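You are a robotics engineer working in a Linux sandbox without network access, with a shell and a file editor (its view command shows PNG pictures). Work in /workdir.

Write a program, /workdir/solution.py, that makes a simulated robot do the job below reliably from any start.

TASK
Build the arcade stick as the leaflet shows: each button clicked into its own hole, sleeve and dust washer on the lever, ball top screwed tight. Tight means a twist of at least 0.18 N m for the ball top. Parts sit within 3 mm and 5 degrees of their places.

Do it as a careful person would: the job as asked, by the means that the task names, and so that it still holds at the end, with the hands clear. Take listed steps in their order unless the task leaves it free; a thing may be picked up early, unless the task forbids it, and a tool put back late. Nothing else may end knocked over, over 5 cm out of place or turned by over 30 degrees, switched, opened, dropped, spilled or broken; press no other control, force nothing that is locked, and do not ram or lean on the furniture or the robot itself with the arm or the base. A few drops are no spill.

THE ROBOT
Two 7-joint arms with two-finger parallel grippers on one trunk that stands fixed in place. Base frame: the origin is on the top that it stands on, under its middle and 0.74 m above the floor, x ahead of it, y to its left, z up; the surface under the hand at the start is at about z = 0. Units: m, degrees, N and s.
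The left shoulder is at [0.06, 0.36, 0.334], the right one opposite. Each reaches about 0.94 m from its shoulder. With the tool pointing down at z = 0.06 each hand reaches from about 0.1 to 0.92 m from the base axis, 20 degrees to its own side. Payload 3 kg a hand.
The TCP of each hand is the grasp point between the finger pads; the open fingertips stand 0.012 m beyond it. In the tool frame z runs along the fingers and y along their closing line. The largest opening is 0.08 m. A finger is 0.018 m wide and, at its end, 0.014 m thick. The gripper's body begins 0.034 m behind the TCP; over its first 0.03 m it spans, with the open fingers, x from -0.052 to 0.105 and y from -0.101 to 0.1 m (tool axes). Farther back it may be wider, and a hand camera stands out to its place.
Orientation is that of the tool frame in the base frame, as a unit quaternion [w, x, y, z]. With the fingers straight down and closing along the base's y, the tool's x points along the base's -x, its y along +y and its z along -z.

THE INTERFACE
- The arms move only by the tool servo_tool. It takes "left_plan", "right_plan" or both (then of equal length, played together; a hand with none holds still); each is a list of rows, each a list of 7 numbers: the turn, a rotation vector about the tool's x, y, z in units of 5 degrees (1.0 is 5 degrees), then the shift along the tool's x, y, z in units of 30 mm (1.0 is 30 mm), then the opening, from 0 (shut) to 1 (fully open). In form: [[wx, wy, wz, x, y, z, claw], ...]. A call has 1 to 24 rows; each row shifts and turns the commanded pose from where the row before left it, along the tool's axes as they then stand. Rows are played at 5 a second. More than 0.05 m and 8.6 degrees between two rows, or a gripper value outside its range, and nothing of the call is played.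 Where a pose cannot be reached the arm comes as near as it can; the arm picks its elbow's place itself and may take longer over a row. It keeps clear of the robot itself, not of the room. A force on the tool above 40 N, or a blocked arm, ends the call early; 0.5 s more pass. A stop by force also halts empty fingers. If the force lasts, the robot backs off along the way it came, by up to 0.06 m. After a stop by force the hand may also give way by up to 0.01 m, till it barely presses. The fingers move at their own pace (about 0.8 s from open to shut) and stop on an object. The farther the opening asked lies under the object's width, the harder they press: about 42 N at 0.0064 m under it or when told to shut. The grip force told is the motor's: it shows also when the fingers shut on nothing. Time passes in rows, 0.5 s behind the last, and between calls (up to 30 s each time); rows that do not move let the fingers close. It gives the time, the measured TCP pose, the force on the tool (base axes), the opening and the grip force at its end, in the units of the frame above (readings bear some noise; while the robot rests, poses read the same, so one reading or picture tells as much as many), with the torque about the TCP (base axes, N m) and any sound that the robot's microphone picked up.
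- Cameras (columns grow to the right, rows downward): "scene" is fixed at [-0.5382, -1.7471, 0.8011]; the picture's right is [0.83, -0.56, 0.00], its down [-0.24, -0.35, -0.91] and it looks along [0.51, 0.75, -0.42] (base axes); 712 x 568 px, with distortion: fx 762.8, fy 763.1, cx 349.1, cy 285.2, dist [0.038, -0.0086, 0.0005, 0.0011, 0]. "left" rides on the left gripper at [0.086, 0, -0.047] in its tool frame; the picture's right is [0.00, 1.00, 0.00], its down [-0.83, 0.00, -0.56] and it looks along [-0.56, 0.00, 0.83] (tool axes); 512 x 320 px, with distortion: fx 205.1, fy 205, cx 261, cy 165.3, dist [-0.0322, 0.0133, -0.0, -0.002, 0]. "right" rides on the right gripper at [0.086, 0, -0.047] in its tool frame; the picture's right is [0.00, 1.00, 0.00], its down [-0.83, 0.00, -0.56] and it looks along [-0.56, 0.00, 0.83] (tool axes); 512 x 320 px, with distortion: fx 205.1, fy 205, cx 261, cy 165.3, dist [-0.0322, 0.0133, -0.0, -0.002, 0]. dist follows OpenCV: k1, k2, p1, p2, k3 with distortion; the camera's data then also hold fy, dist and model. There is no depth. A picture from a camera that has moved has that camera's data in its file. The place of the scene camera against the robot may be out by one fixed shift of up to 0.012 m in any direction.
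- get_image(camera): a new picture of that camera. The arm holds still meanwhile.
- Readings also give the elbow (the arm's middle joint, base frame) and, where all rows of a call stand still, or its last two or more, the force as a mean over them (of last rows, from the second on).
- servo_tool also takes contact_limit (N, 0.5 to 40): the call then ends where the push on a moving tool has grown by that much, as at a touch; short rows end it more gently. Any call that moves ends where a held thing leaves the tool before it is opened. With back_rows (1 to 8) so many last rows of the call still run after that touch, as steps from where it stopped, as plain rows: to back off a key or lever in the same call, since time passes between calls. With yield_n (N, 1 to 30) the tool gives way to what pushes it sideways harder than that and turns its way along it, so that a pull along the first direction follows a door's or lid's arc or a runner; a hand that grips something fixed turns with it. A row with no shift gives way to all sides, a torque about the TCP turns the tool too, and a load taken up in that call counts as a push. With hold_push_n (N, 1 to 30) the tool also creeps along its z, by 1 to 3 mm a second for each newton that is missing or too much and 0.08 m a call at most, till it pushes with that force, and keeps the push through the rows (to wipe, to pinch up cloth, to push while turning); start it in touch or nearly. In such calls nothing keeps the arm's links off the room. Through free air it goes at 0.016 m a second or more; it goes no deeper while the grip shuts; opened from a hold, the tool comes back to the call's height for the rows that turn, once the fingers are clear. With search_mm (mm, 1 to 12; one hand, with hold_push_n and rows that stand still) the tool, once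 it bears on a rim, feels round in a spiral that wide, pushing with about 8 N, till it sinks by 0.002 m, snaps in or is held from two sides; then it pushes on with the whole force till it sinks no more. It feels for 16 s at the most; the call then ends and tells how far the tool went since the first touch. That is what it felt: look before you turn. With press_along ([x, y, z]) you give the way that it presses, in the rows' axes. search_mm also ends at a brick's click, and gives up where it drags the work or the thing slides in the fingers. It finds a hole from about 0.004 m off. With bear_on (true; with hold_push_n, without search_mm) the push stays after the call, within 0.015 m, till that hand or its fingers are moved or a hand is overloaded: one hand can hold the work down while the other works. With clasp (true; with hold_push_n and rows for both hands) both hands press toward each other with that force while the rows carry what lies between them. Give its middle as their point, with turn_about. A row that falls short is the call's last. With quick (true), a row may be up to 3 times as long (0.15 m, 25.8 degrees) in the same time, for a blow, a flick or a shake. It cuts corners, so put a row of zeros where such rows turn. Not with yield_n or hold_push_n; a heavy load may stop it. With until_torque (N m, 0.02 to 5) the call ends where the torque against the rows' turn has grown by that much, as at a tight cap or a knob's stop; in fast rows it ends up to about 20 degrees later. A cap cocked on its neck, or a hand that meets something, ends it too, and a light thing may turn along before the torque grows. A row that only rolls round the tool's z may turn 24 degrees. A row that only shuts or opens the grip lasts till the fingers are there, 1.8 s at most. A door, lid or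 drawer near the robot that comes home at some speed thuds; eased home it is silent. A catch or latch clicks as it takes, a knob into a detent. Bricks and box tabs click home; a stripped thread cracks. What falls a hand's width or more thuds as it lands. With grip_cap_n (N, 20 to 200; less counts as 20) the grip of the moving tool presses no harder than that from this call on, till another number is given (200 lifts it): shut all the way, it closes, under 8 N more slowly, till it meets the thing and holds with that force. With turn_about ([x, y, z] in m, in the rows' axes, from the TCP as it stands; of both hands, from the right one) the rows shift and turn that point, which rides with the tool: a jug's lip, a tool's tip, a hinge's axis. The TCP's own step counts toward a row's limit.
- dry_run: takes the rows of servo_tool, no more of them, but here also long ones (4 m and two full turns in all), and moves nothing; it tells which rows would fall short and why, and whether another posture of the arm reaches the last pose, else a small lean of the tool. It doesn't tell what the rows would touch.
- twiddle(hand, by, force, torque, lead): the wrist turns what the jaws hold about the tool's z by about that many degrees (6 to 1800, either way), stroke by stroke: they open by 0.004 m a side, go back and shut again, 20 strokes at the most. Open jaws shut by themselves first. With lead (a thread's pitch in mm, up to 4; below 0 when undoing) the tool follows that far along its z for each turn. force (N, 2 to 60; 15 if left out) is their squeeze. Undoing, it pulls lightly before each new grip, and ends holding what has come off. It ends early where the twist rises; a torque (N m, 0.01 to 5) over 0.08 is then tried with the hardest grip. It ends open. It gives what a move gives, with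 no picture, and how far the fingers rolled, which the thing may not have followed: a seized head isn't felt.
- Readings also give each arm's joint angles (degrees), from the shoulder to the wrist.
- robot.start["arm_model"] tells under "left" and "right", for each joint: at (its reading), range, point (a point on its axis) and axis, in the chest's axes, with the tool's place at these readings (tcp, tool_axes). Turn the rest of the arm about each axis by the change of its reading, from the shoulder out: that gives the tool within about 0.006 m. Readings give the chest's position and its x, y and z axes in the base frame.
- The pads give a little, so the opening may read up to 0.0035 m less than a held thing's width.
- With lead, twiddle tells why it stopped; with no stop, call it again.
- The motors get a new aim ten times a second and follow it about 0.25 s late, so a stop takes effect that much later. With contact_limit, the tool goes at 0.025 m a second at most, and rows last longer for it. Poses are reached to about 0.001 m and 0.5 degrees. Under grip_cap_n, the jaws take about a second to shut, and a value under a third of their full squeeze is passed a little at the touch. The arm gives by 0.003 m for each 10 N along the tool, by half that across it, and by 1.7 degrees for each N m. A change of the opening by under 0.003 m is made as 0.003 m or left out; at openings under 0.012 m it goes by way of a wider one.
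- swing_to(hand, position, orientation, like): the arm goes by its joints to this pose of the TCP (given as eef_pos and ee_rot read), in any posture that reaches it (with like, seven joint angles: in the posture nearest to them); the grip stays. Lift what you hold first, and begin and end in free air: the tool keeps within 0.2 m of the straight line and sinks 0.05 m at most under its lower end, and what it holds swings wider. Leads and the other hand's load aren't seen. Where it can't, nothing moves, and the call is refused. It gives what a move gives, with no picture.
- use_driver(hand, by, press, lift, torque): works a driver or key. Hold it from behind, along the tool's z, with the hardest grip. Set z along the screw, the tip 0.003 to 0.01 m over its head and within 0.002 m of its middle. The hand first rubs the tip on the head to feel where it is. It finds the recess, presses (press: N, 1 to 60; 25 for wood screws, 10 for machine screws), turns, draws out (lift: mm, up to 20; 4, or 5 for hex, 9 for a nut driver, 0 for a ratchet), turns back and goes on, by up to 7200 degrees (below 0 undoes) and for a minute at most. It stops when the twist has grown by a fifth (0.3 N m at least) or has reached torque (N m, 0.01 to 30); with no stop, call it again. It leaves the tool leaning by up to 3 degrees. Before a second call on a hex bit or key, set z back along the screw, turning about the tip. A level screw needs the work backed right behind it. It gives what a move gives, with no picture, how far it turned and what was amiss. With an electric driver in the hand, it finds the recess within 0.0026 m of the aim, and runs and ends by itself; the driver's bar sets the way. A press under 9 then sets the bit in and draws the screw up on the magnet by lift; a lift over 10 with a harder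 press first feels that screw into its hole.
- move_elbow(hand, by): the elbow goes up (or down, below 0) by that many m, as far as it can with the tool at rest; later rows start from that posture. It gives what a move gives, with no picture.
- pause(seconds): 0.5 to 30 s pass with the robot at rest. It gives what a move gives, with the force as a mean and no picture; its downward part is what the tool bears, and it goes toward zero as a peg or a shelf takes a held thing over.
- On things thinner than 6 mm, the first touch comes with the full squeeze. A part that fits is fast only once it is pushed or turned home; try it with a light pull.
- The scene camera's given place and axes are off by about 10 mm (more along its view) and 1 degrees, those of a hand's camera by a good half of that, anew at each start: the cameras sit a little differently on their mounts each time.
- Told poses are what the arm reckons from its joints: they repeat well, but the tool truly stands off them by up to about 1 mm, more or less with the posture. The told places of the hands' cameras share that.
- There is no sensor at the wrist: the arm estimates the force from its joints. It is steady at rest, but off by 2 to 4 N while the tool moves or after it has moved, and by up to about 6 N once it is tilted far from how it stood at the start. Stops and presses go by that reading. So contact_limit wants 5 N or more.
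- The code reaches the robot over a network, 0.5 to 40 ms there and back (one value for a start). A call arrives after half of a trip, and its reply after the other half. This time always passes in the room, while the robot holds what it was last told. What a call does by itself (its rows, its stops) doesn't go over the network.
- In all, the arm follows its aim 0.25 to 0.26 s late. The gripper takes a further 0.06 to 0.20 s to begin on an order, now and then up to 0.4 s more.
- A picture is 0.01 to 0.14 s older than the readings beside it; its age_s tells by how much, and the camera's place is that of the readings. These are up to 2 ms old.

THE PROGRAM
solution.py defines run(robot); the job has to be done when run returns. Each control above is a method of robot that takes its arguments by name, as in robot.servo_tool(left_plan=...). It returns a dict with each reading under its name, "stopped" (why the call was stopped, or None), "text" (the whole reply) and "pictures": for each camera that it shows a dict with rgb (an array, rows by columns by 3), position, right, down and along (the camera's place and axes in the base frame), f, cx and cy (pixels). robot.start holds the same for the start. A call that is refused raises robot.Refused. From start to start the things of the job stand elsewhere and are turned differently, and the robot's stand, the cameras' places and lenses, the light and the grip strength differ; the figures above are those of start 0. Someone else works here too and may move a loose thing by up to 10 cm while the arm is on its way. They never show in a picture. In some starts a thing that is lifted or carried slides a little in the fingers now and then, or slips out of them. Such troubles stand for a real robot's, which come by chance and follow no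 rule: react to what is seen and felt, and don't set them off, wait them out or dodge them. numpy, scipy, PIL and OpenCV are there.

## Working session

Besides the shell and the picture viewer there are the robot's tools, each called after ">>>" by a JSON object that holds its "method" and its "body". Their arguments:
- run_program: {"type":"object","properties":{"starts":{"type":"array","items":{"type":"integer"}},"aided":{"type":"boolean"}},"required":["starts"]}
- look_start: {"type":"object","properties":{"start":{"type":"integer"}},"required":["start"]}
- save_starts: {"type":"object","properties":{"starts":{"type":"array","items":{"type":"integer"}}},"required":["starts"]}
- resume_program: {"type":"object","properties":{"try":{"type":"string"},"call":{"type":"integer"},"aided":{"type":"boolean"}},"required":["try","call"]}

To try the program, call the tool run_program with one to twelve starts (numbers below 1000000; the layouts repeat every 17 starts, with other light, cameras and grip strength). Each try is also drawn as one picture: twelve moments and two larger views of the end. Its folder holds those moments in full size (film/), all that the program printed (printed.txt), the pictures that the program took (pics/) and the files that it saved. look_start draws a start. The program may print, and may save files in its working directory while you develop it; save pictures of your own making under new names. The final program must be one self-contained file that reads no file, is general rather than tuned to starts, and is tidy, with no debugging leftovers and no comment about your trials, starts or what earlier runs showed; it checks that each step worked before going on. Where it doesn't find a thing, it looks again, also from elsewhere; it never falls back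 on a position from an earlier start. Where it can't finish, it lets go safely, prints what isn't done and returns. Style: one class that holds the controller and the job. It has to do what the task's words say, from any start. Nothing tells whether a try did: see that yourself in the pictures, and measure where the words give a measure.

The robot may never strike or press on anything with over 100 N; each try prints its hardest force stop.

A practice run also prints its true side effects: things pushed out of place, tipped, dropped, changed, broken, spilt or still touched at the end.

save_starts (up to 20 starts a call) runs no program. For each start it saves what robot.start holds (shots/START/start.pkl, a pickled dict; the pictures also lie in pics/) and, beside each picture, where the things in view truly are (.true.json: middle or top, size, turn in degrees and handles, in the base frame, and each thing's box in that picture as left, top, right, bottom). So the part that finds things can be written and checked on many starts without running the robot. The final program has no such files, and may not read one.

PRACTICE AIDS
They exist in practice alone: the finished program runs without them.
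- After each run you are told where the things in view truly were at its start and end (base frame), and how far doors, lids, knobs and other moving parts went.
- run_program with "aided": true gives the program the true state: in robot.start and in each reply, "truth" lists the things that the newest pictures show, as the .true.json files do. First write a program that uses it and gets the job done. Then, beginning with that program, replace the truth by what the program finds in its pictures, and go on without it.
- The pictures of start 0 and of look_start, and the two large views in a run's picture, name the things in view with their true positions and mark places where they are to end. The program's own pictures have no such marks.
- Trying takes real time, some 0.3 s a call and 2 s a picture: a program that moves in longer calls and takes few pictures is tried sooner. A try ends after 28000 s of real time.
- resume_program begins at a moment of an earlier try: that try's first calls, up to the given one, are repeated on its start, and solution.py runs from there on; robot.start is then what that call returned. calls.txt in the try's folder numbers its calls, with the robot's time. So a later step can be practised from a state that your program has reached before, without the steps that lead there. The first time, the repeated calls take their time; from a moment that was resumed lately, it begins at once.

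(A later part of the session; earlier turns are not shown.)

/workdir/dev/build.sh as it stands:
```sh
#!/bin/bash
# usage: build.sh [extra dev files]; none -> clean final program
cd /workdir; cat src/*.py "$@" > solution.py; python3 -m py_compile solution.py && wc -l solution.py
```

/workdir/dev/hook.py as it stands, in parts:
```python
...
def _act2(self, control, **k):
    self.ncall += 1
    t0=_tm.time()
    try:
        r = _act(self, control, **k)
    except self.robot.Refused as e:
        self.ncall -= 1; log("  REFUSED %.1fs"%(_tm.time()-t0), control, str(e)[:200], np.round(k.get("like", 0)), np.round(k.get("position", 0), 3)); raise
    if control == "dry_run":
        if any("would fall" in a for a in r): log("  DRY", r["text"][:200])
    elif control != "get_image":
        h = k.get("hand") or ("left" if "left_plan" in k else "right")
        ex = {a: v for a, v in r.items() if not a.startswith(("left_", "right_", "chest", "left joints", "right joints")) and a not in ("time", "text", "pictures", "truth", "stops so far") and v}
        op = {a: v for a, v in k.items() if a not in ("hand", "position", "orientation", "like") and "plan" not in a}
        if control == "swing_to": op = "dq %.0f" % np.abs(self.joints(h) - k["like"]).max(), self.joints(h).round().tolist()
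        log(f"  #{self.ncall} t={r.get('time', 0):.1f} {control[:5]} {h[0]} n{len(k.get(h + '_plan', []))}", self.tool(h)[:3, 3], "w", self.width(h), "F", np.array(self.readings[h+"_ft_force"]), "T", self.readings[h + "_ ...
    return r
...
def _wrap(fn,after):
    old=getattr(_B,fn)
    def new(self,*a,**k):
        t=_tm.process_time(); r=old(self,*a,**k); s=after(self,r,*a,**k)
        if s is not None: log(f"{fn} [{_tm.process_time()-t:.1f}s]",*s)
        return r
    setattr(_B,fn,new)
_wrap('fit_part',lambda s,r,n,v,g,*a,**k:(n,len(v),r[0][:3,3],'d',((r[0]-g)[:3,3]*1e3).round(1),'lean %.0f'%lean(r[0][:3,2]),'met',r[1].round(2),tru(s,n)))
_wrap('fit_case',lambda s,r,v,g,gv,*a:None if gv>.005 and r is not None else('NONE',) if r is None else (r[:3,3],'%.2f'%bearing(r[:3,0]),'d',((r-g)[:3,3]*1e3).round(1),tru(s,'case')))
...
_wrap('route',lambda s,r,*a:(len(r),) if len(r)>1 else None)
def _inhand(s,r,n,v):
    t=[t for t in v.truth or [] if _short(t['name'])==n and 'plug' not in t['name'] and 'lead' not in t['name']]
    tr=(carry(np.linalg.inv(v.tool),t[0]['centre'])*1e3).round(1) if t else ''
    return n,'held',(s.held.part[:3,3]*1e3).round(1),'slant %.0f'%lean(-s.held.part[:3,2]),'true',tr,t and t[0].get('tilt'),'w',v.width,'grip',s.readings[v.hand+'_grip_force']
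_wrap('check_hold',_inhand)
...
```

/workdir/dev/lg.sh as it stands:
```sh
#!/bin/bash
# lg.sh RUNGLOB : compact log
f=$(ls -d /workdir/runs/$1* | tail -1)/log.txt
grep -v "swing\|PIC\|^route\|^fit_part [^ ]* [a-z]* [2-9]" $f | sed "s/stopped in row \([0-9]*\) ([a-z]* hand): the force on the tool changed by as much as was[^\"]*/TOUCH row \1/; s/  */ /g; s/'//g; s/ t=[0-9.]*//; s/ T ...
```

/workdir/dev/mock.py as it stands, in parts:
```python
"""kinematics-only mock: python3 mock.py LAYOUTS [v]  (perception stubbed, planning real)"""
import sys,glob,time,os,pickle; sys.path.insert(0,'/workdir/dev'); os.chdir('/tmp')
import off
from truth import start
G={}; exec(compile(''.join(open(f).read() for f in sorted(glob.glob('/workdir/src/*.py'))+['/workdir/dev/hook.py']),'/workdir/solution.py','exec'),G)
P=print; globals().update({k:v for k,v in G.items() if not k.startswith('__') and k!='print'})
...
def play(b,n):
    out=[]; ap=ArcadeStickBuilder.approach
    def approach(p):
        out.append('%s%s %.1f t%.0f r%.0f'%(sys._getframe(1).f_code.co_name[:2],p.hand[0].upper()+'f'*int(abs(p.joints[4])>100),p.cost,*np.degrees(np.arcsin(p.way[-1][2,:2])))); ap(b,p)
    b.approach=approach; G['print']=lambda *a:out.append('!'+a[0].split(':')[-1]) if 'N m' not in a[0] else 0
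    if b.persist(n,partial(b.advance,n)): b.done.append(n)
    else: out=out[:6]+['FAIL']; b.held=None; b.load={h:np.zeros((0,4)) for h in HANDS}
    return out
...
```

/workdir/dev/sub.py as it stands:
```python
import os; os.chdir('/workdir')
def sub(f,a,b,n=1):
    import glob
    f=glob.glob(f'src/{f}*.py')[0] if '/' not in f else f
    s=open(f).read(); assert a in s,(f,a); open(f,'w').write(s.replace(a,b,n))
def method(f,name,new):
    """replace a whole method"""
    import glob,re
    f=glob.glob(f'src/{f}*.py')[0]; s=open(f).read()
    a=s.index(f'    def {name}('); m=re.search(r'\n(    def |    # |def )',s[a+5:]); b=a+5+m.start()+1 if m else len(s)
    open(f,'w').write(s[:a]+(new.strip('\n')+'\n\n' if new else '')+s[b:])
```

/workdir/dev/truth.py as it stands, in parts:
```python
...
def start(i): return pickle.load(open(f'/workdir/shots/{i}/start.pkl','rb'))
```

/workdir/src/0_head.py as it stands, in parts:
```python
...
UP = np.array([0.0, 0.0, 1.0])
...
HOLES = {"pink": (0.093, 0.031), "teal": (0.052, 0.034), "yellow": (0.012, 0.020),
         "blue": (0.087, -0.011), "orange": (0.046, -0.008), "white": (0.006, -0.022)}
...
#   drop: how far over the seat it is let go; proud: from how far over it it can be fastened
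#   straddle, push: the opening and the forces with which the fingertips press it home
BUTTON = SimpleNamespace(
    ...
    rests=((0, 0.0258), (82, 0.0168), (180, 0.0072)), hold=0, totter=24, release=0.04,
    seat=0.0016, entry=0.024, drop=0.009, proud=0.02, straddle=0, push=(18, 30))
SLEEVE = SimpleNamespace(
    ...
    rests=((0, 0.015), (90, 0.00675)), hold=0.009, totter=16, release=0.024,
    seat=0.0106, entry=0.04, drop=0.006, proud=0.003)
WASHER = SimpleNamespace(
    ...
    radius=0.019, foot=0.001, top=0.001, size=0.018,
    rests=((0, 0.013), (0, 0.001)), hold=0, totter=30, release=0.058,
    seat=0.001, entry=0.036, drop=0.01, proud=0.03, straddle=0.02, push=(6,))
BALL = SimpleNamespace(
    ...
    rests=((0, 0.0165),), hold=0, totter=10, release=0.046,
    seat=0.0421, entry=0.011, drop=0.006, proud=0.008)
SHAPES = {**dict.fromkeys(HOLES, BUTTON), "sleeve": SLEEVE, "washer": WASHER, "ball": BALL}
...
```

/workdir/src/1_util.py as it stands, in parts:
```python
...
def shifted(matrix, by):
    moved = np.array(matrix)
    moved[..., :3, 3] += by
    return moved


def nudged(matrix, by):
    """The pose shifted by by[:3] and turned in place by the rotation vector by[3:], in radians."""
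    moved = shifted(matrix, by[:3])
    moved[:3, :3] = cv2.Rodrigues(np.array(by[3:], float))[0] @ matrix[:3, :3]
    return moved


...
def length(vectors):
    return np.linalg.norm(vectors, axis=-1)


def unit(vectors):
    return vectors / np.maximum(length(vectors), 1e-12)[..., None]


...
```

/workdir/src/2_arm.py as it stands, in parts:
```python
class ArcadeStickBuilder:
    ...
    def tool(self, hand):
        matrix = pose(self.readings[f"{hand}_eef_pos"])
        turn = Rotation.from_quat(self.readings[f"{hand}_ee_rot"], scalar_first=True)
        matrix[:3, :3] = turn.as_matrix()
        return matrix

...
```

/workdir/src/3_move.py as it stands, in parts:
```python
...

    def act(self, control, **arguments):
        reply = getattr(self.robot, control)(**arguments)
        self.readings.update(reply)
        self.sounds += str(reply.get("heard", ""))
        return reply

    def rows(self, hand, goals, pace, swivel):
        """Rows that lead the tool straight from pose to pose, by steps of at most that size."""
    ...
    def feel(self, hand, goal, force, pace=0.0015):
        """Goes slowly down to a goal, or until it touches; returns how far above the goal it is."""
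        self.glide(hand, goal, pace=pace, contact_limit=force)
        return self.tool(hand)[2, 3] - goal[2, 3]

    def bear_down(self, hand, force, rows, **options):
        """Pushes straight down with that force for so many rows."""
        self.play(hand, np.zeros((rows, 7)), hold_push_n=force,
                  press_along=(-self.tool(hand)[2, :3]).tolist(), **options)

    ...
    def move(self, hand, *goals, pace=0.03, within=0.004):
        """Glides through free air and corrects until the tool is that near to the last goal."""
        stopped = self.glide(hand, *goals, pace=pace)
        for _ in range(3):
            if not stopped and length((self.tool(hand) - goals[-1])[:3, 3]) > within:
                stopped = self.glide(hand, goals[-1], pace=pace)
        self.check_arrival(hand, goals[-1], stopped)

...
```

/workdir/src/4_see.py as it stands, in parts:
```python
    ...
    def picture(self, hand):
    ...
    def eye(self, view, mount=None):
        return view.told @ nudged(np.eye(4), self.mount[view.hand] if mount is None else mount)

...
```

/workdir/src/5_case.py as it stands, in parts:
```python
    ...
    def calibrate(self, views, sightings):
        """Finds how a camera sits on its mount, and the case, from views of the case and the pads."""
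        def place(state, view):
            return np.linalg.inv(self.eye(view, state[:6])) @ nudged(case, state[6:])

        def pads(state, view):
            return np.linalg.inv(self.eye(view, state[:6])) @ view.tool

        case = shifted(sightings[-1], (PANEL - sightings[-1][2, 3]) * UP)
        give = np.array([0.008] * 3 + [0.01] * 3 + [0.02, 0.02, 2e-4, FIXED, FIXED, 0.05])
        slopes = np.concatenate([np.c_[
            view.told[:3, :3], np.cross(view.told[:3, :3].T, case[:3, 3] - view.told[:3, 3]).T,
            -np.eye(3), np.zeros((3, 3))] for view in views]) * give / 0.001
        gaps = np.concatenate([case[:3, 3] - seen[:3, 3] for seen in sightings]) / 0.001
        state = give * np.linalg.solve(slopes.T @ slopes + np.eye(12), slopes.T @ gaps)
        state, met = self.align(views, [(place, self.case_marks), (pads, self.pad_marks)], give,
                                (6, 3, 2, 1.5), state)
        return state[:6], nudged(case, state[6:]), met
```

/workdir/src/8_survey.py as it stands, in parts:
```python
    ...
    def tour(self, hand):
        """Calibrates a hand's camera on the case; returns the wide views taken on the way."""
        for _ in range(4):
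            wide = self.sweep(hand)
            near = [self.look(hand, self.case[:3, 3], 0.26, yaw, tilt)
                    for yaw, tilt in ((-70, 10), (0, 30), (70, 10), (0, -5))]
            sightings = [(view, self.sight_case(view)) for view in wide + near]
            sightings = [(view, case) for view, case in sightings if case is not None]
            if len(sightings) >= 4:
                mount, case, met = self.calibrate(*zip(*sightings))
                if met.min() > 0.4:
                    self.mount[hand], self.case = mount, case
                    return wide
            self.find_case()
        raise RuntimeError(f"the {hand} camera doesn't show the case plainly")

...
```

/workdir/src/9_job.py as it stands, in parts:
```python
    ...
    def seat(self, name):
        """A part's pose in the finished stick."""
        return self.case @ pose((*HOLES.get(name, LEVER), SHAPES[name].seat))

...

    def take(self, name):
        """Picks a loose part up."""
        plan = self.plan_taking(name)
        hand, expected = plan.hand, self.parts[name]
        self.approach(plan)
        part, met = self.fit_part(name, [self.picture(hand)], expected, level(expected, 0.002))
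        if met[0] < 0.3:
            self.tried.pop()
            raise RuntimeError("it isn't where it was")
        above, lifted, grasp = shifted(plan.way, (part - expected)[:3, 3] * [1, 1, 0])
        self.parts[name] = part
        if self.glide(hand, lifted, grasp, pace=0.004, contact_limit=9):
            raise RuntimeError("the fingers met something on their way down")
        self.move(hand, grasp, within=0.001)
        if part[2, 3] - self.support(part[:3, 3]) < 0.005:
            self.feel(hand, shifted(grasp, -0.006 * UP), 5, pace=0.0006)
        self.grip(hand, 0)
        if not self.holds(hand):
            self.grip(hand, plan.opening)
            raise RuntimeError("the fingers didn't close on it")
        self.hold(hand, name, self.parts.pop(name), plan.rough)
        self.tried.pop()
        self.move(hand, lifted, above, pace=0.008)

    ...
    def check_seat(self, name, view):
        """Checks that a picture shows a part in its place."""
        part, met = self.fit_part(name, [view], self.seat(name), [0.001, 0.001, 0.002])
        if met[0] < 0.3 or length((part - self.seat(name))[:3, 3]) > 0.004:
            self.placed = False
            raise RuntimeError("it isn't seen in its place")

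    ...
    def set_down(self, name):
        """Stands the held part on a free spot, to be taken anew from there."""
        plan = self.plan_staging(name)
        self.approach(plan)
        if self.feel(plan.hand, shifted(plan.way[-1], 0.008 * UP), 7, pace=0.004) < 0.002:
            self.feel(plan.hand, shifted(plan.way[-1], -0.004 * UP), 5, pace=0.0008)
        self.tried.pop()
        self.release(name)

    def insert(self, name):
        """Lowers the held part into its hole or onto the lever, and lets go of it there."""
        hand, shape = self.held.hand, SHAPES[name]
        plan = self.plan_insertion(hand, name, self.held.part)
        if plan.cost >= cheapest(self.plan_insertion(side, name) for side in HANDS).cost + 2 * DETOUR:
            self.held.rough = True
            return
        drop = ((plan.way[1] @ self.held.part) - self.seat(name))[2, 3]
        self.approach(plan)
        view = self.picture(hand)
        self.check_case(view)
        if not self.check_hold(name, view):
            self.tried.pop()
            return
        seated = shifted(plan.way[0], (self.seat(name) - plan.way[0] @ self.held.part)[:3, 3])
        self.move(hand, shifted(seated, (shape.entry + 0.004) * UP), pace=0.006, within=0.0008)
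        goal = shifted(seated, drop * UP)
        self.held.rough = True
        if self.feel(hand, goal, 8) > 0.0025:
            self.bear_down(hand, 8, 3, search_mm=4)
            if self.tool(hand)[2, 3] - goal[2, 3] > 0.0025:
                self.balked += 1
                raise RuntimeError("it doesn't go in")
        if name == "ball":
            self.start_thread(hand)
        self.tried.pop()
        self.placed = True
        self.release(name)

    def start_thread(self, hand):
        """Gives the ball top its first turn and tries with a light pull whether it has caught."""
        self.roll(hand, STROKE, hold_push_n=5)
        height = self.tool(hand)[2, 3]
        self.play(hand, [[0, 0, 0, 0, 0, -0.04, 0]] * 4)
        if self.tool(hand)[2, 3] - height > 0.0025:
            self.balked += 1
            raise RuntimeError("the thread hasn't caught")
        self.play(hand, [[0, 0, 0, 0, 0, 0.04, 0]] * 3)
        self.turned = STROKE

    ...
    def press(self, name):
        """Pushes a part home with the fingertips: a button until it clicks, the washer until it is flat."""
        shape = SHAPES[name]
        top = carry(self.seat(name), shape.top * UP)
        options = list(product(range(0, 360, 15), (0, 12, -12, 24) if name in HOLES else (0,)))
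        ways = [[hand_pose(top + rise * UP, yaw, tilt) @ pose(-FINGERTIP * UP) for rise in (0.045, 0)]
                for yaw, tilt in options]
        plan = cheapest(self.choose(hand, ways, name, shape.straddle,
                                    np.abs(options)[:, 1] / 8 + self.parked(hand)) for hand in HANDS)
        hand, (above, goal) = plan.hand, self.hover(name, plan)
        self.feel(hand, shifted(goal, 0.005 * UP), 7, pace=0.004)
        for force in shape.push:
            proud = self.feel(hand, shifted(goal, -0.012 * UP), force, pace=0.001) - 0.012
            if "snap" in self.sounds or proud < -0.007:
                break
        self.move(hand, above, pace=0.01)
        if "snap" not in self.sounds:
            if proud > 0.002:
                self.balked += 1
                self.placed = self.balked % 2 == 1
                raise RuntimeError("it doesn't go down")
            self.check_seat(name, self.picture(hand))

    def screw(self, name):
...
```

```bash
cd /workdir && for r in 022_start3 022_start4 023_start103; do dev/lg.sh $r 260 | sed -n '/===== ball/,/===== with/p' | grep -A7 "^check_hold" | sed 's/stopped in row 3 (.* hand): it sank.*measured one/SANK/' | cut -c1-200; done; grep -h "since the first" runs/022_start[34]/log.txt runs/023_start103/log.txt | grep -o "first touch.*\]"
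```

```text
check_hold ball held [ 0.8 -0. 2. ] slant 12 true [3.8 0.5 0.1] 1 w 0.0334 grip 33.1
 #515 servo l n11 [ 0.3493 -0.1305 0.0269] w 0.0334 F [0.4 1. 1.8] cl7 
 #516 servo l n16 [ 0.3495 -0.1303 0.0174] w 0.0334 F [0.8 0.5 2.1] cl5 {stopped: "TOUCH row 16"
 #517 servo l n2 [ 0.3495 -0.1303 0.0173] w 0.0464 F [0.6 0.4 1.6] 
 #518 servo l n5 [ 0.3502 -0.1304 0.0572] w 0.0464 F [ 1.3 1. -0.6] 
recognise ball (([ 0.3509, -0.1271, 0.0165]), ([-0., -0., 1.])) TRUE [0.351, -0.128, 0.017] tilt 0
find_bore 0.1090558287064827 [-0. -0. 1.] 7.783994973037416e-11 TRUE [0.351, -0.128, 0.017] tilt 0
plan_taking left roll 0 0.2 yaw -205 tilt -0 [ 51. 28. 8. 123. -7. 29. -141.]
--
check_hold ball held [-0. -0. 4.1] slant 0 true [-0.8 1.1 3.3] 0 w 0.0335 grip 33.3
fit_case [ 0.3504 -0.4604 0.0522] -94.46 d [-0.9 -1.3 -0.6] TRUE [0.351, -0.459, 0.044] tilt 0
fit_part ball 1 [ 0.3652 -0.3822 0.1249] d [-0.1 -0. -0.2] lean 0 met [0.34] TRUE [0.366, -0.382, 0.125] tilt 0
fit_part ball 1 [ 0.3653 -0.3829 0.1244] d [ 0.1 -0.7 -0.7] lean 0 met [0.31] TRUE [0.366, -0.382, 0.125] tilt 0
check_hold ball held [-0. -0. 4.1] slant 0 true [-0.6 0.5 4.2] 0 w 0.0335 grip 33.3
 #545 servo l n3 [ 0.3651 -0.3827 0.1136] w 0.0335 F [-0.3 0.5 0.2] 
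 #546 servo l n1 [ 0.3636 -0.3834 0.1137] w 0.0335 F [0.3 0.6 0.1] 
 #547 servo l n1 [ 0.3652 -0.383 0.113 ] w 0.0335 F [-0.3 0. -0.6] 
 #548 servo l n1 [ 0.3641 -0.3829 0.114 ] w 0.0335 F [-0.7 0.2 -0.8] 
 #549 servo l n7 [ 0.3646 -0.3844 0.1083] w 0.0335 F [0.7 1.1 0.9] cl8 {stopped: "TOUCH row 7"
 #550 servo l n3 [ 0.3644 -0.3813 0.1042] w 0.0335 F [-6.1 9.7 3.7] {hold_push_n: 8, search_mm: 4} {stopped: SANK, the left tool went since 
 #551 servo l n10 [ 0.364 -0.3815 0.103 ] w 0.0335 F [-5.4 11.6 4.3] {hold_push_n: 5} 
check_hold ball held [-0.8 -0. 4.5] slant 61 true [-1.1 -0.4 3.1] 112 w 0.0335 grip 30.8
 #414 servo r n11 [0.2924 0.2596 0.0284] w 0.0335 F [1.9 0.1 2.5] cl7 
 #415 servo r n15 [0.293 0.26 0.0208] w 0.0335 F [0.6 0.6 3.7] cl5 {stopped: "TOUCH row 15"
 #416 servo r n2 [0.293 0.26 0.0207] w 0.0456 F [0.7 0.9 3. ] 
 #417 servo r n5 [0.2929 0.2598 0.0603] w 0.0456 F [-0.2 0.6 3.3] 
recognise ball (([0.2893, 0.2567, 0.0165]), ([-0., -0., 1.])) TRUE [0.29, 0.256, 0.018] tilt 38
find_bore 0.09530616215831711 [-0. -0. 1.] 1.3882697289868765e-10 TRUE [0.29, 0.256, 0.018] tilt 38
plan_taking right roll 0 0.9 yaw 86 tilt -0 [ 67. 40. 3. 102. -3. 39. -15.]
--
check_hold ball held [ 0.6 -0. 3.6] slant 0 true [ 0.6 -1.7 2.5] 38 w 0.0332 grip 30.9
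fit_case [ 0.3295 -0.109 0.0535] -86.75 d [0. 0. 1.1] TRUE [0.33, -0.109, 0.044] tilt 0
fit_part ball 1 [ 0.3329 -0.0308 0.1249] d [ 0. -0.1 0. ] lean 0 met [0.23] TRUE [0.339, -0.031, 0.127] tilt 37
fit_part ball 1 [ 0.3336 -0.0302 0.1239] d [ 0.7 0.4 -1. ] lean 0 met [0.2] TRUE [0.339, -0.031, 0.127] tilt 37
check_hold ball held [ 0.6 -0. 3.6] slant 0 true [6.7 0.7 1.5] 37 w 0.0332 grip 31.1
 #441 servo r n3 [ 0.3327 -0.031 0.1141] w 0.0332 F [-0.2 1.5 1.9] 
 #442 servo r n6 [ 0.3335 -0.03 0.1069] w 0.0332 F [1.4 1.6 2.7] cl8 {stopped: "TOUCH row 6"
 #443 servo r n10 [ 0.333 -0.0299 0.1069] w 0.0332 F [ 0. -1.6 4.5] {hold_push_n: 5} 
 #444 servo r n4 [ 0.3322 -0.0302 0.1109] w 0.0332 F [-0.1 -0.6 0.6] 
SAY ball: the thread hasnt caught
 #445 servo r n9 [ 0.3327 -0.0296 0.1462] w 0.0332 F [ 0.1 -0.5 1.1] cl12 
 #446 pause r n0 [ 0.3327 -0.0296 0.1461] w 0.0332 F [ 0. -0.7 1.1] {seconds: 1} 
--
check_hold ball held [ 0.4 -0. 4. ] slant 0 true [ 0.5 -0.7 3.5] 38 w 0.033 grip 31.3
fit_case NONE
SAY ball: the case isnt where it was
 #501 pause r n0 [ 0.3821 -0.109 0.2508] w 0.0329 F [-1.8 0.3 1.8] {seconds: 1} 
fit_case [ 0.3294 -0.1091 0.0535] -86.77 d [0. 0.8 1.1] TRUE [0.33, -0.109, 0.044] tilt 0
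fit_part ball 1 [ 0.3327 -0.0318 0.1257] d [-0. 0.1 0. ] lean 0 met [0.41] TRUE [0.332, -0.033, 0.127] tilt 37
fit_part ball 1 [ 0.332 -0.032 0.1273] d [-0.7 -0.1 1.6] lean 1 met [0.32] TRUE [0.332, -0.033, 0.127] tilt 37
check_hold ball held [ 0.4 -0. 4. ] slant 0 true [-0.4 1.1 2.7] 37 w 0.0329 grip 30.8
 #505 servo r n3 [ 0.3328 -0.0309 0.1146] w 0.0329 F [0.7 0.8 2.4] 
 #506 servo r n6 [ 0.3328 -0.0308 0.1081] w 0.0329 F [1.2 1. 3. ] cl8 {stopped: "TOUCH row 6"
 #507 servo r n10 [ 0.3326 -0.0304 0.1082] w 0.0329 F [ 0.5 -1.3 6.3] {hold_push_n: 5} 
 #508 servo r n4 [ 0.3322 -0.0307 0.1115] w 0.0329 F [ 1.3 -0.5 2.3] 
SAY ball: the thread hasnt caught
 #509 servo r n9 [ 0.333 -0.0304 0.147 ] w 0.0329 F [-0.8 0.3 -0.1] cl12 
 #510 pause r n0 [ 0.333 -0.0303 0.1469] w 0.0329 F [-0.8 0.3 -0.4] {seconds: 1} 
--
check_hold ball held [ 0.1 -0. 4. ] slant 108 true [ 0.2 -0.3 2.8] 160 w 0.0335 grip 30.5
 #545 servo l n11 [ 0.4104 -0.3396 0.0312] w 0.0335 F [-0.8 0.4 -0.2] cl7 
 #546 servo l n18 [ 0.4113 -0.3392 0.0207] w 0.0335 F [-1.1 0.2 1.9] cl5 {stopped: "TOUCH row 18"
 #547 servo l n2 [ 0.4113 -0.3392 0.0206] w 0.0465 F [-0.9 -0.1 1.4] 
 #548 servo l n5 [ 0.411 -0.339 0.0607] w 0.0465 F [-1.5 1.3 0.6] 
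recognise ball None TRUE [0.404, -0.341, 0.016] tilt 111
recognise ball None TRUE [0.404, -0.341, 0.016] tilt 111
recognise ball None TRUE [0.404, -0.341, 0.016] tilt 111
--
check_hold ball held [-0.6 0. 5.4] slant 95 true [-0.8 0.2 4.4] 112 w 0.0332 grip 30.4
 #757 servo r n11 [0.2905 0.2599 0.0307] w 0.0332 F [ 0.6 -0.2 2.4] cl7 
 #758 servo r n15 [0.2905 0.26 0.0218] w 0.0332 F [ 1.7 -0.1 3.9] cl5 {stopped: "TOUCH row 15"
 #759 servo r n2 [0.2904 0.26 0.0217] w 0.0462 F [1.8 0.2 3.1] 
 #760 servo r n5 [0.2906 0.2596 0.0618] w 0.0462 F [-0.1 0.9 2.1] 
recognise ball None TRUE [0.292, 0.259, 0.017] tilt 93
recognise ball None TRUE [0.292, 0.259, 0.017] tilt 93
recognise ball None TRUE [0.292, 0.259, 0.017] tilt 93
--
check_hold ball held [ 0.2 -0. 3.6] slant 72 true [ 0.7 -0.1 3. ] 94 w 0.0333 grip 31.0
SAY ball: the left arm was held up (stopped (left hand): the held thing left the tool; the commanded pose is now the measured one)
 #836 pause r n0 [ 0.3629 -0.535 0.5487] w 0.0462 F [0.1 3.1 2.1] {seconds: 1} 
 #837 servo l n2 [ 0.4099 -0.3393 0.2505] w 0.0462 F [-1.2 -0.4 1.2] 
 #838 servo l n4 [ 0.4102 -0.3391 0.2906] w 0.0462 F [-1.3 0.4 1. ] 
recognise ball None TRUE [0.207, -0.431, 0.017] tilt 0
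 #861 servo l n12 [ 0.2513 -0.4076 0.1417] w 0.0462 F [-0.1 1.7 1.4] {left hand out of reach, approached as far as the arm can: row 12 (row 12: the arm would meet the other arm; short by 0.011 m and 1
SAY ball: the left arm was held up (out of reach)
--
check_hold ball held [-0.5 -0. 3.9] slant 42 true [ 0.2 -0.7 3.3] 1 w 0.0335 grip 30.8
 #915 servo r n11 [0.2919 0.2593 0.0281] w 0.0335 F [-1.9 0.5 1.6] cl7 
 #916 servo r n16 [0.2915 0.2596 0.0205] w 0.0335 F [-0.8 2. 1.6] cl5 {stopped: "TOUCH row 13"
 #917 servo r n2 [0.2914 0.2596 0.0204] w 0.0465 F [-0.9 2.2 0.5] 
 #918 servo r n5 [0.2914 0.2591 0.0608] w 0.0465 F [-2.3 1.9 -0.8] 
recognise ball None TRUE [0.292, 0.26, 0.017] tilt 0
recognise ball None TRUE [0.292, 0.26, 0.017] tilt 0
recognise ball (([0.2912, 0.2597, 0.0165]), ([-0., -0., 1.])) TRUE [0.292, 0.26, 0.017] tilt 0
--
check_hold ball held [-0.2 0. 3.5] slant 0 true [ 1.4 -0.7 2.9] 0 w 0.0331 grip 30.7
fit_case NONE
SAY ball: the case isnt where it was
 #970 pause r n0 [ 0.3807 -0.1091 0.2495] w 0.0331 F [2.3 1.2 1.5] {seconds: 1} 
fit_case [ 0.3294 -0.109 0.0531] -86.76 d [-0.1 0.9 0.7] TRUE [0.33, -0.109, 0.044] tilt 0
fit_part ball 1 [ 0.3332 -0.0315 0.1247] d [-0.1 -0. 0. ] lean 0 met [0.41] TRUE [0.333, -0.032, 0.125] tilt 0
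fit_part ball 1 [ 0.3329 -0.0312 0.125 ] d [-0.4 0.2 0.3] lean 0 met [0.33] TRUE [0.333, -0.032, 0.125] tilt 0
check_hold ball held [-0.2 0. 3.5] slant 0 true [-0.4 0.6 3.2] 0 w 0.0331 grip 31.4
 #974 servo r n3 [ 0.333 -0.0306 0.1143] w 0.0331 F [0.3 0.4 2. ] 
 #975 servo r n7 [ 0.3331 -0.0302 0.1038] w 0.0331 F [ 1. 1.7 -0.8] cl8 {stopped: "TOUCH row 7"
 #976 servo r n10 [ 0.3311 -0.0302 0.1032] w 0.0331 F [-2.4 2.5 2.8] {hold_push_n: 5} 
 #977 servo r n4 [ 0.332 -0.0307 0.104 ] w 0.033 F [ 4. 5.2 -9.5] 
 #978 servo r n3 [ 0.3324 -0.0305 0.1033] w 0.033 F [ 1.9 4. -0.5] 
 #979 servo r n2 [ 0.3324 -0.0305 0.1033] w 0.046 F [3.6 0.6 2.8] 
 #980 servo r n5 [ 0.3329 -0.0311 0.1443] w 0.046 F [ 2.6 0.2 -0.7] 
check_hold ball held [-0.1 0. 4.2] slant 0 true [-0.2 -0.1 4. ] 3 w 0.0333 grip 43.8
 #498 servo l n3 [ 0.3401 -0.1564 0.1137] w 0.0333 F [ 1.2 -0.8 -0.3] 
 #499 servo l n1 [ 0.3397 -0.1571 0.1146] w 0.0333 F [ 1.2 -0.8 -0.6] 
 #500 servo l n7 [ 0.3394 -0.1573 0.1046] w 0.0333 F [-0.4 1.4 -0.3] cl8 
 #501 servo l n10 [ 0.3395 -0.1573 0.1041] w 0.0333 F [0.5 1.7 3.4] {hold_push_n: 5} 
 #502 servo l n4 [ 0.3395 -0.1573 0.1041] w 0.0333 F [ 2.5 -2.4 -7.5] 
 #503 servo l n3 [ 0.3395 -0.1573 0.1041] w 0.0333 F [-0.9 0.7 0.5] 
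 #504 servo l n2 [ 0.3395 -0.1573 0.1041] w 0.0462 F [ 2.1 0.8 -0.4] 
first touch': [-0.0012, 0.0007, -0.029]
first touch': [-0.0004, 0.0017, -0.018]
first touch': [-0.0003, 0.0012, -0.0002]
first touch': [0.0008, 0.0014, 0.0]
first touch': [0.0005, 0.0095, 0.0001]
first touch': [-0.0007, 0.0033, -0.0394]
```

```bash
cd /workdir && cat > /tmp/ed.py <<'E'
import sys; sys.path.insert(0,'/workdir/dev')
from sub import *
sub('5_','''            return np.linalg.inv(self.eye(view, state[:6])) @ view.tool

''','''            return np.linalg.inv(self.eye(view, state[:6])) @ view.told @ rig

        rig = np.mean([np.linalg.inv(view.told) @ view.tool for view in views], 0)
''')
sub('5_','return state[:6], nudged(case, state[6:]), met','return state[:6], nudged(case, state[6:]), met[:len(views)]')
sub('8_','if met.min() > 0.4:','if met.min() > 0.3 and met.mean() > 0.6:')
sub('2_','''        return reply

    def rows''','''        if "left the tool" in str(reply.get("stopped")):
            raise RuntimeError("it has slipped from the fingers")
        return reply

    def rows''') if 0 else None
import glob
f=[g for g in glob.glob('src/*.py') if 'def act(' in open(g).read()][0]
sub(f,'''        return reply

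    def rows''','''        if self.held is not None and "left the tool" in str(reply.get("stopped")):
            raise RuntimeError("it has slipped from the fingers")
        return reply

    def rows''')
sub('0_','''#   straddle, push:''','''#   aside: how far to either side it is tried if it meets a rim; without that it spirals in
#   straddle, push:''')
sub('0_','seat=0.0016, entry=0.024, drop=0.009, proud=0.02,','seat=0.0016, entry=0.024, drop=0.009, proud=0.02, aside=0.0045,')
sub('0_','seat=0.0106, entry=0.04, drop=0.006, proud=0.003)','seat=0.0106, entry=0.04, drop=0.006, proud=0.007, aside=0)')
sub('0_','seat=0.001, entry=0.036, drop=0.01, proud=0.03,','seat=0.001, entry=0.036, drop=0.01, proud=0.03, aside=0.003,')
sub('0_','rests=((0, 0.013), (0, 0.001)),','rests=((0, 0.013), (0, 0.001), (90, 0.019)),')
sub('0_','seat=0.0421, entry=0.011, drop=0.006, proud=0.008)','seat=0.0421, entry=0.011, drop=0.006, proud=0.008, aside=0)')
sub('9_','''        self.move(hand, shifted(seated, (shape.entry + 0.004) * UP), pace=0.006, within=0.0008)
        goal = shifted(seated, drop * UP)
        self.held.rough = True
        if self.feel(hand, goal, 8) > 0.0025:
            self.bear_down(hand, 8, 3, search_mm=4)
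            if self.tool(hand)[2, 3] - goal[2, 3] > 0.0025:
                self.balked += 1
                raise RuntimeError("it doesn't go in")
''','''        self.held.rough = True
        if not self.lower(hand, shape, shifted(seated, (shape.entry + 0.004) * UP), shifted(seated, drop * UP)):
            self.balked += 1
            raise RuntimeError("it doesn't go in")
''')
sub('9_','''    def start_thread(''','''    def lower(self, hand, shape, start, goal):
        """Feels the held part's way down past any rim; returns whether it gets to the goal."""
        along_pads = unit(np.cross(start[:3, 1], UP))
        for side in (0, 1, -1) if shape.aside else (0,):
            above, below = shifted([start, goal], side * shape.aside * along_pads)
            self.move(hand, shifted(self.tool(hand), 0.003 * abs(side) * UP), above, pace=0.006, within=0.0008)
            if self.feel(hand, below, 7) < 0.0025:
                return True
        if not shape.aside:
            self.play(hand, np.zeros((3, 7)), hold_push_n=8, search_mm=4, press_along=(-goal[2, :3]).tolist())
        return self.tool(hand)[2, 3] - goal[2, 3] < 0.0025

    def start_thread(''')
method(f[4:6],'bear_down','')
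sub('9_','''        if self.feel(plan.hand, shifted(plan.way[-1], 0.008 * UP), 7, pace=0.004) < 0.002:
            self.feel(''','''        early = self.feel(plan.hand, shifted(plan.way[-1], 0.008 * UP), 7, pace=0.004)
        if early > 0.01:
            self.bare = self.bare[length((self.bare - plan.way[-1, :3, 3])[:, :2]) > 0.06]
            raise RuntimeError("something lies on the spot")
        if early < 0.002:
            self.feel(''')
sub('9_','''    def take(self, name):
        """Picks a loose part up."""''','''    def take(self, name, rough=False):
        """Picks a loose part up."""''')
sub('9_','''        if met[0] < 0.3:
            self.tried.pop()''','''        if met[0] < 0.3 and not rough:
            self.tried.pop()''')
sub('9_','self.parts.pop(name), plan.rough)','self.parts.pop(name), rough or plan.rough)')
sub('9_','''            if "snap" in self.sounds or proud < -0.007:
                break
        self.move(hand, above, pace=0.01)
        if "snap" not in self.sounds:
            if proud > 0.002:
                self.balked += 1
                self.placed = self.balked % 2 == 1
                raise RuntimeError("it doesn't go down")
            self.check_seat(name, self.picture(hand))
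''','''            if "snap" in self.sounds or abs(proud) > 0.007:
                break
        self.move(hand, above, pace=0.01)
        if "snap" in self.sounds:
            return
        if proud > 0.002:
            self.balked += 1
            if self.balked % 2 == 0:
                self.placed, self.parts[name] = False, shifted(self.seat(name), (proud - 0.002) * UP)
                self.take(name, rough=True)
            raise RuntimeError("it sits askew and doesn't go down")
        self.check_seat(name, self.picture(hand))
''')
sub('dev/hook.py','''    self.ncall += 1
''','''    self.ncall += 1
    if self.readings.get('time',0)>1600: raise TimeoutError
''')
sub('dev/hook.py',"_wrap('fit_part',lambda s,r,n,v,g,*a,**k:(n,","_wrap('fit_part',lambda s,r,n,v,g,*a,**k:_fits.append(r) if a[1:]==((8,4,2.5),) else (n,")
sub('dev/hook.py',"def _inhand(s,r,n,v):","_fits=[]\ndef _inhand(s,r,n,v):\n    e=v.tool@s.held.part; p,m=max(_fits,key=lambda f:f[1][0]-8*length((f[0]-e)[:3,3])) if _fits else (e,[0]); _fits.clear()")
sub('dev/hook.py',"return n,'held',(s.held.part[:3,3]*1e3).round(1),","return n,r,'held',(s.held.part[:3,3]*1e3).round(1),'fit',((np.linalg.inv(v.tool)@p)[:3,3]*1e3).round(1),'%.2f'%m[0],")
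sub('dev/hook.py',"t[0]['centre'])*1e3)","np.add(t[0]['centre'],(0,0,.0088*(n in HOLES))))*1e3)")
E
python3 /tmp/ed.py && dev/build.sh dev/hook.py && python3 dev/mock.py '[16,4,9]' 2>&1 | cut -c1-200
```

```text
1560 solution.py
16 | orange | taRf 15.6 t-6 r-0 | seR 0.9 t-6 r0 | taL 0.7 t-0 r0 | inL 2.3 t-0 r0 | hoL 0.4 t-0 r0
9 | orange | taL 6.9 t-26 r-0 | seL 0.6 t-26 r0 | taL 0.2 t-0 r-0 | inL 1.8 t-0 r0 | hoL 0.3 t-0 r0
9.530001401901245
```

>>> {"method": "run_program", "body": {"starts": [220,204,213,214,215,208], "aided": true}}

```text
start 220: the program ran to its end; ended at 6 s after 5 calls; force stops 0; side effects: none; picture: runs/024_start220/film.png
truly, at the start (base frame, m): arcade stick case middle [0.34, -0.33, 0.044], turned -90.0 degrees; shaft sleeve middle [0.136, -0.145, 0.015], turned -57.0 degrees; dust washer middle [0.33, -0.115, 0.023], turned 90.0 degrees; orange arcade button middle [0.193, -0.361, 0.017], turned 45.0 degrees; pink arcade button middle [0.176, -0.258, 0.017], turned -142.0 degrees; white arcade button middle [0.246, -0.591, 0.017], turned -72.0 degrees; teal arcade button middle [0.134, -0.628, 0.017], turned -49.0 degrees; blue arcade button middle [0.388, -0.6, 0.017], turned 4.0 degrees; yellow arcade button middle [0.354, -0.514, 0.017], turned -67.0 degrees; ball top middle [0.451, -0.154, 0.017], turned 91.0 degrees; arcade stick leaflet middle [0.605, -0.282, 0.133], turned -95.0 degrees; blue plug middle [0.414, 0.009, 0.006], turned 90.0 degrees; blue plug middle [0.414, 0.064, 0.006], turned 90.0 degrees; peg block middle [0.33, -0.115, 0.014], turned -90.0 degrees; green plug middle [0.414, 0.121, 0.006], turned 90.0 degrees; wiring chart middle [0.639, 0.26, 0.14], turned -90.0 degrees
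truly, at the end (base frame, m): arcade stick case middle [0.34, -0.33, 0.044], turned -90.0 degrees; shaft sleeve middle [0.136, -0.145, 0.015], turned -57.0 degrees; dust washer middle [0.33, -0.115, 0.023], turned 90.0 degrees; orange arcade button middle [0.193, -0.361, 0.017], turned 45.0 degrees; pink arcade button middle [0.176, -0.258, 0.017], turned -142.0 degrees; white arcade button middle [0.246, -0.591, 0.017], turned -72.0 degrees; teal arcade button middle [0.134, -0.628, 0.017], turned -49.0 degrees; blue arcade button middle [0.388, -0.6, 0.017], turned 4.0 degrees; yellow arcade button middle [0.354, -0.514, 0.017], turned -67.0 degrees; ball top middle [0.451, -0.154, 0.017], turned 91.0 degrees; arcade stick leaflet middle [0.605, -0.282, 0.133], turned -95.0 degrees
EXC
real 6 done 0

start 204: the program ran to its end; ended at 8 s after 5 calls; force stops 0; side effects: none; picture: runs/024_start204/film.png
truly, at the start (base frame, m): arcade stick case middle [0.361, -0.445, 0.044], turned -88.0 degrees; shaft sleeve middle [0.184, -0.227, 0.015], turned 22.0 degrees; dust washer middle [0.33, -0.227, 0.023], turned 91.0 degrees; orange arcade button middle [0.187, -0.538, 0.017], turned 84.0 degrees; pink arcade button middle [0.199, -0.727, 0.017], turned -146.0 degrees; white arcade button middle [0.105, -0.563, 0.017], turned -47.0 degrees; teal arcade button middle [0.288, -0.709, 0.017], turned 31.0 degrees; blue arcade button middle [0.17, -0.431, 0.017], turned 142.0 degrees; yellow arcade button middle [0.205, -0.624, 0.017], turned -78.0 degrees; ball top middle [0.422, -0.226, 0.027], turned 162.0 degrees; wiring chart middle [0.639, 0.16, 0.14], turned -90.0 degrees; blue plug middle [0.414, -0.036, 0.006], turned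 90.0 degrees; green plug middle [0.414, 0.021, 0.006], turned 90.0 degrees; switch board middle [0.51, 0.16, 0.031], turned -90.0 degrees; blue plug middle [0.414, -0.091, 0.006], turned 90.0 degrees; green plug middle [0.414, 0.076, 0.006], turned 90.0 degrees
truly, at the end (base frame, m): arcade stick case middle [0.361, -0.445, 0.044], turned -88.0 degrees; shaft sleeve middle [0.184, -0.227, 0.015], turned 22.0 degrees; dust washer middle [0.33, -0.227, 0.023], turned 91.0 degrees; orange arcade button middle [0.187, -0.538, 0.017], turned 84.0 degrees; pink arcade button middle [0.199, -0.727, 0.017], turned -146.0 degrees; white arcade button middle [0.105, -0.563, 0.017], turned -47.0 degrees; teal arcade button middle [0.288, -0.709, 0.017], turned 31.0 degrees; blue arcade button middle [0.17, -0.431, 0.017], turned 142.0 degrees; yellow arcade button middle [0.205, -0.624, 0.017], turned -78.0 degrees; ball top middle [0.422, -0.226, 0.027], turned 162.0 degrees; peg block middle [0.33, -0.227, 0.014], turned -89.0 degrees; arcade stick leaflet middle [0.566, -0.489, 0.133], turned -89.0 degrees
EXC
real 7 done 0

start 213: the program ran to its end; ended at 5 s after 5 calls; force stops 0; side effects: none; picture: runs/024_start213/film.png
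truly, at the start (base frame, m): arcade stick case middle [0.236, -0.125, 0.044], turned -130.0 degrees; shaft sleeve middle [0.288, 0.077, 0.025], turned -94.0 degrees; dust washer middle [0.33, 0.085, 0.023], turned 90.0 degrees; orange arcade button middle [0.198, -0.354, 0.017], turned 150.0 degrees; pink arcade button middle [0.29, -0.388, 0.017], turned 100.0 degrees; white arcade button middle [0.371, -0.338, 0.017], turned 98.0 degrees; teal arcade button middle [0.275, -0.322, 0.017], turned -174.0 degrees; blue arcade button middle [0.463, -0.254, 0.017], turned 79.0 degrees; yellow arcade button middle [0.517, -0.337, 0.017], turned -149.0 degrees; ball top middle [0.333, 0.163, 0.017], turned -34.0 degrees; arcade stick leaflet middle [0.613, -0.075, 0.133], turned -91.0 degrees; gamepad leaflet middle [0.469, -0.66, 0.133], turned -90.0 degrees; peg block middle [0.33, 0.085, 0.014], turned -90.0 degrees; blue plug middle [0.414, 0.209, 0.006], turned 90.0 degrees
truly, at the end (base frame, m): arcade stick case middle [0.236, -0.125, 0.044], turned -130.0 degrees; shaft sleeve middle [0.288, 0.077, 0.025], turned -94.0 degrees; dust washer middle [0.33, 0.085, 0.023], turned 90.0 degrees; orange arcade button middle [0.198, -0.354, 0.017], turned 150.0 degrees; pink arcade button middle [0.29, -0.388, 0.017], turned 100.0 degrees; white arcade button middle [0.371, -0.338, 0.017], turned 98.0 degrees; teal arcade button middle [0.275, -0.322, 0.017], turned -174.0 degrees; blue arcade button middle [0.463, -0.254, 0.017], turned 79.0 degrees; yellow arcade button middle [0.517, -0.337, 0.017], turned -149.0 degrees; ball top middle [0.333, 0.163, 0.017], turned -34.0 degrees
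EXC
real 6 done 0

start 214: the program ran to its end; ended at 8 s after 5 calls; force stops 0; side effects: none; picture: runs/024_start214/film.png
truly, at the start (base frame, m): arcade stick case middle [0.367, -0.403, 0.044], turned -89.0 degrees; shaft sleeve middle [0.568, -0.221, 0.015], turned 148.0 degrees; dust washer middle [0.33, -0.215, 0.023], turned 90.0 degrees; orange arcade button middle [0.247, -0.511, 0.017], turned 180.0 degrees; pink arcade button middle [0.252, -0.591, 0.017], turned -43.0 degrees; white arcade button middle [0.18, -0.509, 0.017], turned -61.0 degrees; teal arcade button middle [0.094, -0.561, 0.017], turned -56.0 degrees; blue arcade button middle [0.359, -0.632, 0.017], turned 130.0 degrees; yellow arcade button middle [0.128, -0.664, 0.017], turned -159.0 degrees; ball top middle [0.138, -0.245, 0.017], turned 54.0 degrees; blue plug middle [0.414, -0.091, 0.006], turned 90.0 degrees; blue plug middle [0.414, -0.036, 0.006], turned 90.0 degrees; wiring chart middle [0.639, 0.16, 0.14], turned -90.0 degrees; green plug middle [0.414, 0.021, 0.006], turned 90.0 degrees; green plug middle [0.414, 0.076, 0.006], turned 90.0 degrees; switch board middle [0.51, 0.16, 0.031], turned -90.0 degrees
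truly, at the end (base frame, m): arcade stick case middle [0.367, -0.403, 0.044], turned -89.0 degrees; shaft sleeve middle [0.568, -0.221, 0.015], turned 148.0 degrees; dust washer middle [0.33, -0.215, 0.023], turned 90.0 degrees; orange arcade button middle [0.247, -0.511, 0.017], turned 180.0 degrees; pink arcade button middle [0.252, -0.591, 0.017], turned -43.0 degrees; white arcade button middle [0.18, -0.509, 0.017], turned -61.0 degrees; teal arcade button middle [0.094, -0.561, 0.017], turned -56.0 degrees; blue arcade button middle [0.359, -0.632, 0.017], turned 130.0 degrees; yellow arcade button middle [0.128, -0.664, 0.017], turned -159.0 degrees; ball top middle [0.138, -0.245, 0.017], turned 54.0 degrees; peg block middle [0.33, -0.215, 0.014], turned -90.0 degrees; arcade stick leaflet middle [0.598, -0.471, 0.133], turned -84.0 degrees
EXC
real 8 done 0

start 215: the program ran to its end; ended at 8 s after 5 calls; force stops 0; side effects: none; picture: runs/024_start215/film.png
truly, at the start (base frame, m): arcade stick case middle [0.358, -0.418, 0.044], turned -87.0 degrees; shaft sleeve middle [0.37, -0.21, 0.025], turned -69.0 degrees; dust washer middle [0.322, -0.226, 0.023], turned 91.0 degrees; orange arcade button middle [0.162, -0.416, 0.017], turned -15.0 degrees; pink arcade button middle [0.416, -0.652, 0.017], turned -163.0 degrees; white arcade button middle [0.281, -0.623, 0.017], turned 14.0 degrees; teal arcade button middle [0.089, -0.703, 0.017], turned 127.0 degrees; blue arcade button middle [0.227, -0.526, 0.017], turned 125.0 degrees; yellow arcade button middle [0.232, -0.69, 0.017], turned 44.0 degrees; ball top middle [0.191, -0.26, 0.017], turned -105.0 degrees; wiring chart middle [0.639, 0.16, 0.14], turned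 -90.0 degrees; blue plug middle [0.414, -0.036, 0.006], turned 90.0 degrees; blue plug middle [0.414, -0.091, 0.006], turned 90.0 degrees; green plug middle [0.414, 0.021, 0.006], turned 90.0 degrees; switch board middle [0.51, 0.16, 0.031], turned -90.0 degrees; green plug middle [0.414, 0.076, 0.006], turned 90.0 degrees
truly, at the end (base frame, m): arcade stick case middle [0.358, -0.418, 0.044], turned -87.0 degrees; shaft sleeve middle [0.37, -0.21, 0.025], turned -69.0 degrees; dust washer middle [0.322, -0.226, 0.023], turned 91.0 degrees; orange arcade button middle [0.162, -0.416, 0.017], turned -15.0 degrees; pink arcade button middle [0.416, -0.652, 0.017], turned -163.0 degrees; white arcade button middle [0.281, -0.623, 0.017], turned 14.0 degrees; teal arcade button middle [0.089, -0.703, 0.017], turned 127.0 degrees; blue arcade button middle [0.227, -0.526, 0.017], turned 125.0 degrees; yellow arcade button middle [0.232, -0.69, 0.017], turned 44.0 degrees; ball top middle [0.191, -0.26, 0.017], turned -105.0 degrees; arcade stick leaflet middle [0.577, -0.439, 0.133], turned -90.0 degrees; peg block middle [0.322, -0.226, 0.014], turned -89.0 degrees
EXC
real 7 done 0

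start 208: the program ran to its end; ended at 7 s after 5 calls; force stops 0; side effects: none; picture: runs/024_start208/film.png
truly, at the start (base frame, m): arcade stick case middle [0.33, -0.109, 0.044], turned -87.0 degrees; shaft sleeve middle [0.446, -0.096, 0.015], turned -80.0 degrees; dust washer middle [0.268, 0.125, 0.023], turned 113.0 degrees; orange arcade button middle [0.241, -0.341, 0.017], turned -93.0 degrees; pink arcade button middle [0.106, -0.175, 0.017], turned 127.0 degrees; white arcade button middle [0.469, -0.315, 0.017], turned 1.0 degrees; teal arcade button middle [0.199, -0.24, 0.017], turned 31.0 degrees; blue arcade button middle [0.192, -0.179, 0.017], turned -67.0 degrees; yellow arcade button middle [0.441, -0.383, 0.017], turned -80.0 degrees; ball top middle [0.156, 0.165, 0.017], turned -66.0 degrees; arcade stick leaflet middle [0.574, -0.062, 0.133], turned -90.0 degrees; gamepad leaflet middle [0.469, -0.66, 0.133], turned -90.0 degrees; blue plug middle [0.414, 0.209, 0.006], turned 90.0 degrees; peg block middle [0.268, 0.125, 0.014], turned -67.0 degrees; blue plug middle [0.414, 0.264, 0.006], turned 90.0 degrees
truly, at the end (base frame, m): arcade stick case middle [0.33, -0.109, 0.044], turned -87.0 degrees; shaft sleeve middle [0.446, -0.096, 0.015], turned -80.0 degrees; dust washer middle [0.268, 0.125, 0.023], turned 113.0 degrees; orange arcade button middle [0.241, -0.341, 0.017], turned -93.0 degrees; pink arcade button middle [0.106, -0.175, 0.017], turned 127.0 degrees; white arcade button middle [0.469, -0.315, 0.017], turned 1.0 degrees; teal arcade button middle [0.199, -0.24, 0.017], turned 31.0 degrees; blue arcade button middle [0.192, -0.179, 0.017], turned -67.0 degrees; yellow arcade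 button middle [0.441, -0.383, 0.017], turned -80.0 degrees; ball top middle [0.156, 0.165, 0.017], turned -66.0 degrees; arcade stick leaflet middle [0.574, -0.062, 0.133], turned -90.0 degrees
EXC
real 6 done 0
```

```bash
cd /workdir && tail -22 runs/024_start220/log.txt | cut -c1-160
```

```text
  File "solution.py", line 1474, in build
    if self.persist("survey", self.survey):
       ~~~~~~~~~~~~^^^^^^^^^^^^^^^^^^^^^^^
  File "solution.py", line 1554, in _inst2
    def _inst2(s,n,f): log('=====',n,'call',s.ncall,'pic',s.npic,'t',s.readings.get('time')); return _inst(s,n,f)
                                                                                                     ~~~~~^^^^^^^
  File "solution.py", line 1464, in persist
    if step():
       ~~~~^^
  File "solution.py", line 1013, in survey
    self.find_case()
    ~~~~~~~~~~~~~~^^
  File "solution.py", line 979, in find_case
    case = self.sight_case(self.look(hand, place, 0.28 if place[2] else 0.5, 0, 30))
  File "solution.py", line 777, in sight_case
    pixels = self.pixels(view, carry(trial, points) + shifts)
                               ~~~~~^^^^^^^^^^^^^^^
  File "solution.py", line 174, in carry
    return np.asarray(points) @ np.swapaxes(matrix[..., :3, :3], -1, -2) + (
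           ~~~~~~~~~~~~~~~~~~~^~~~~~~~~~~~~~~~~~~~~~~~~~~~~~~~~~~~~~~~~~
ValueError: matmul: Input operand 1 has a mismatch in its core dimension 0, with gufunc signature (n?,k),(k,m?)->(n?,m?) (size 3 is different from 2)
```

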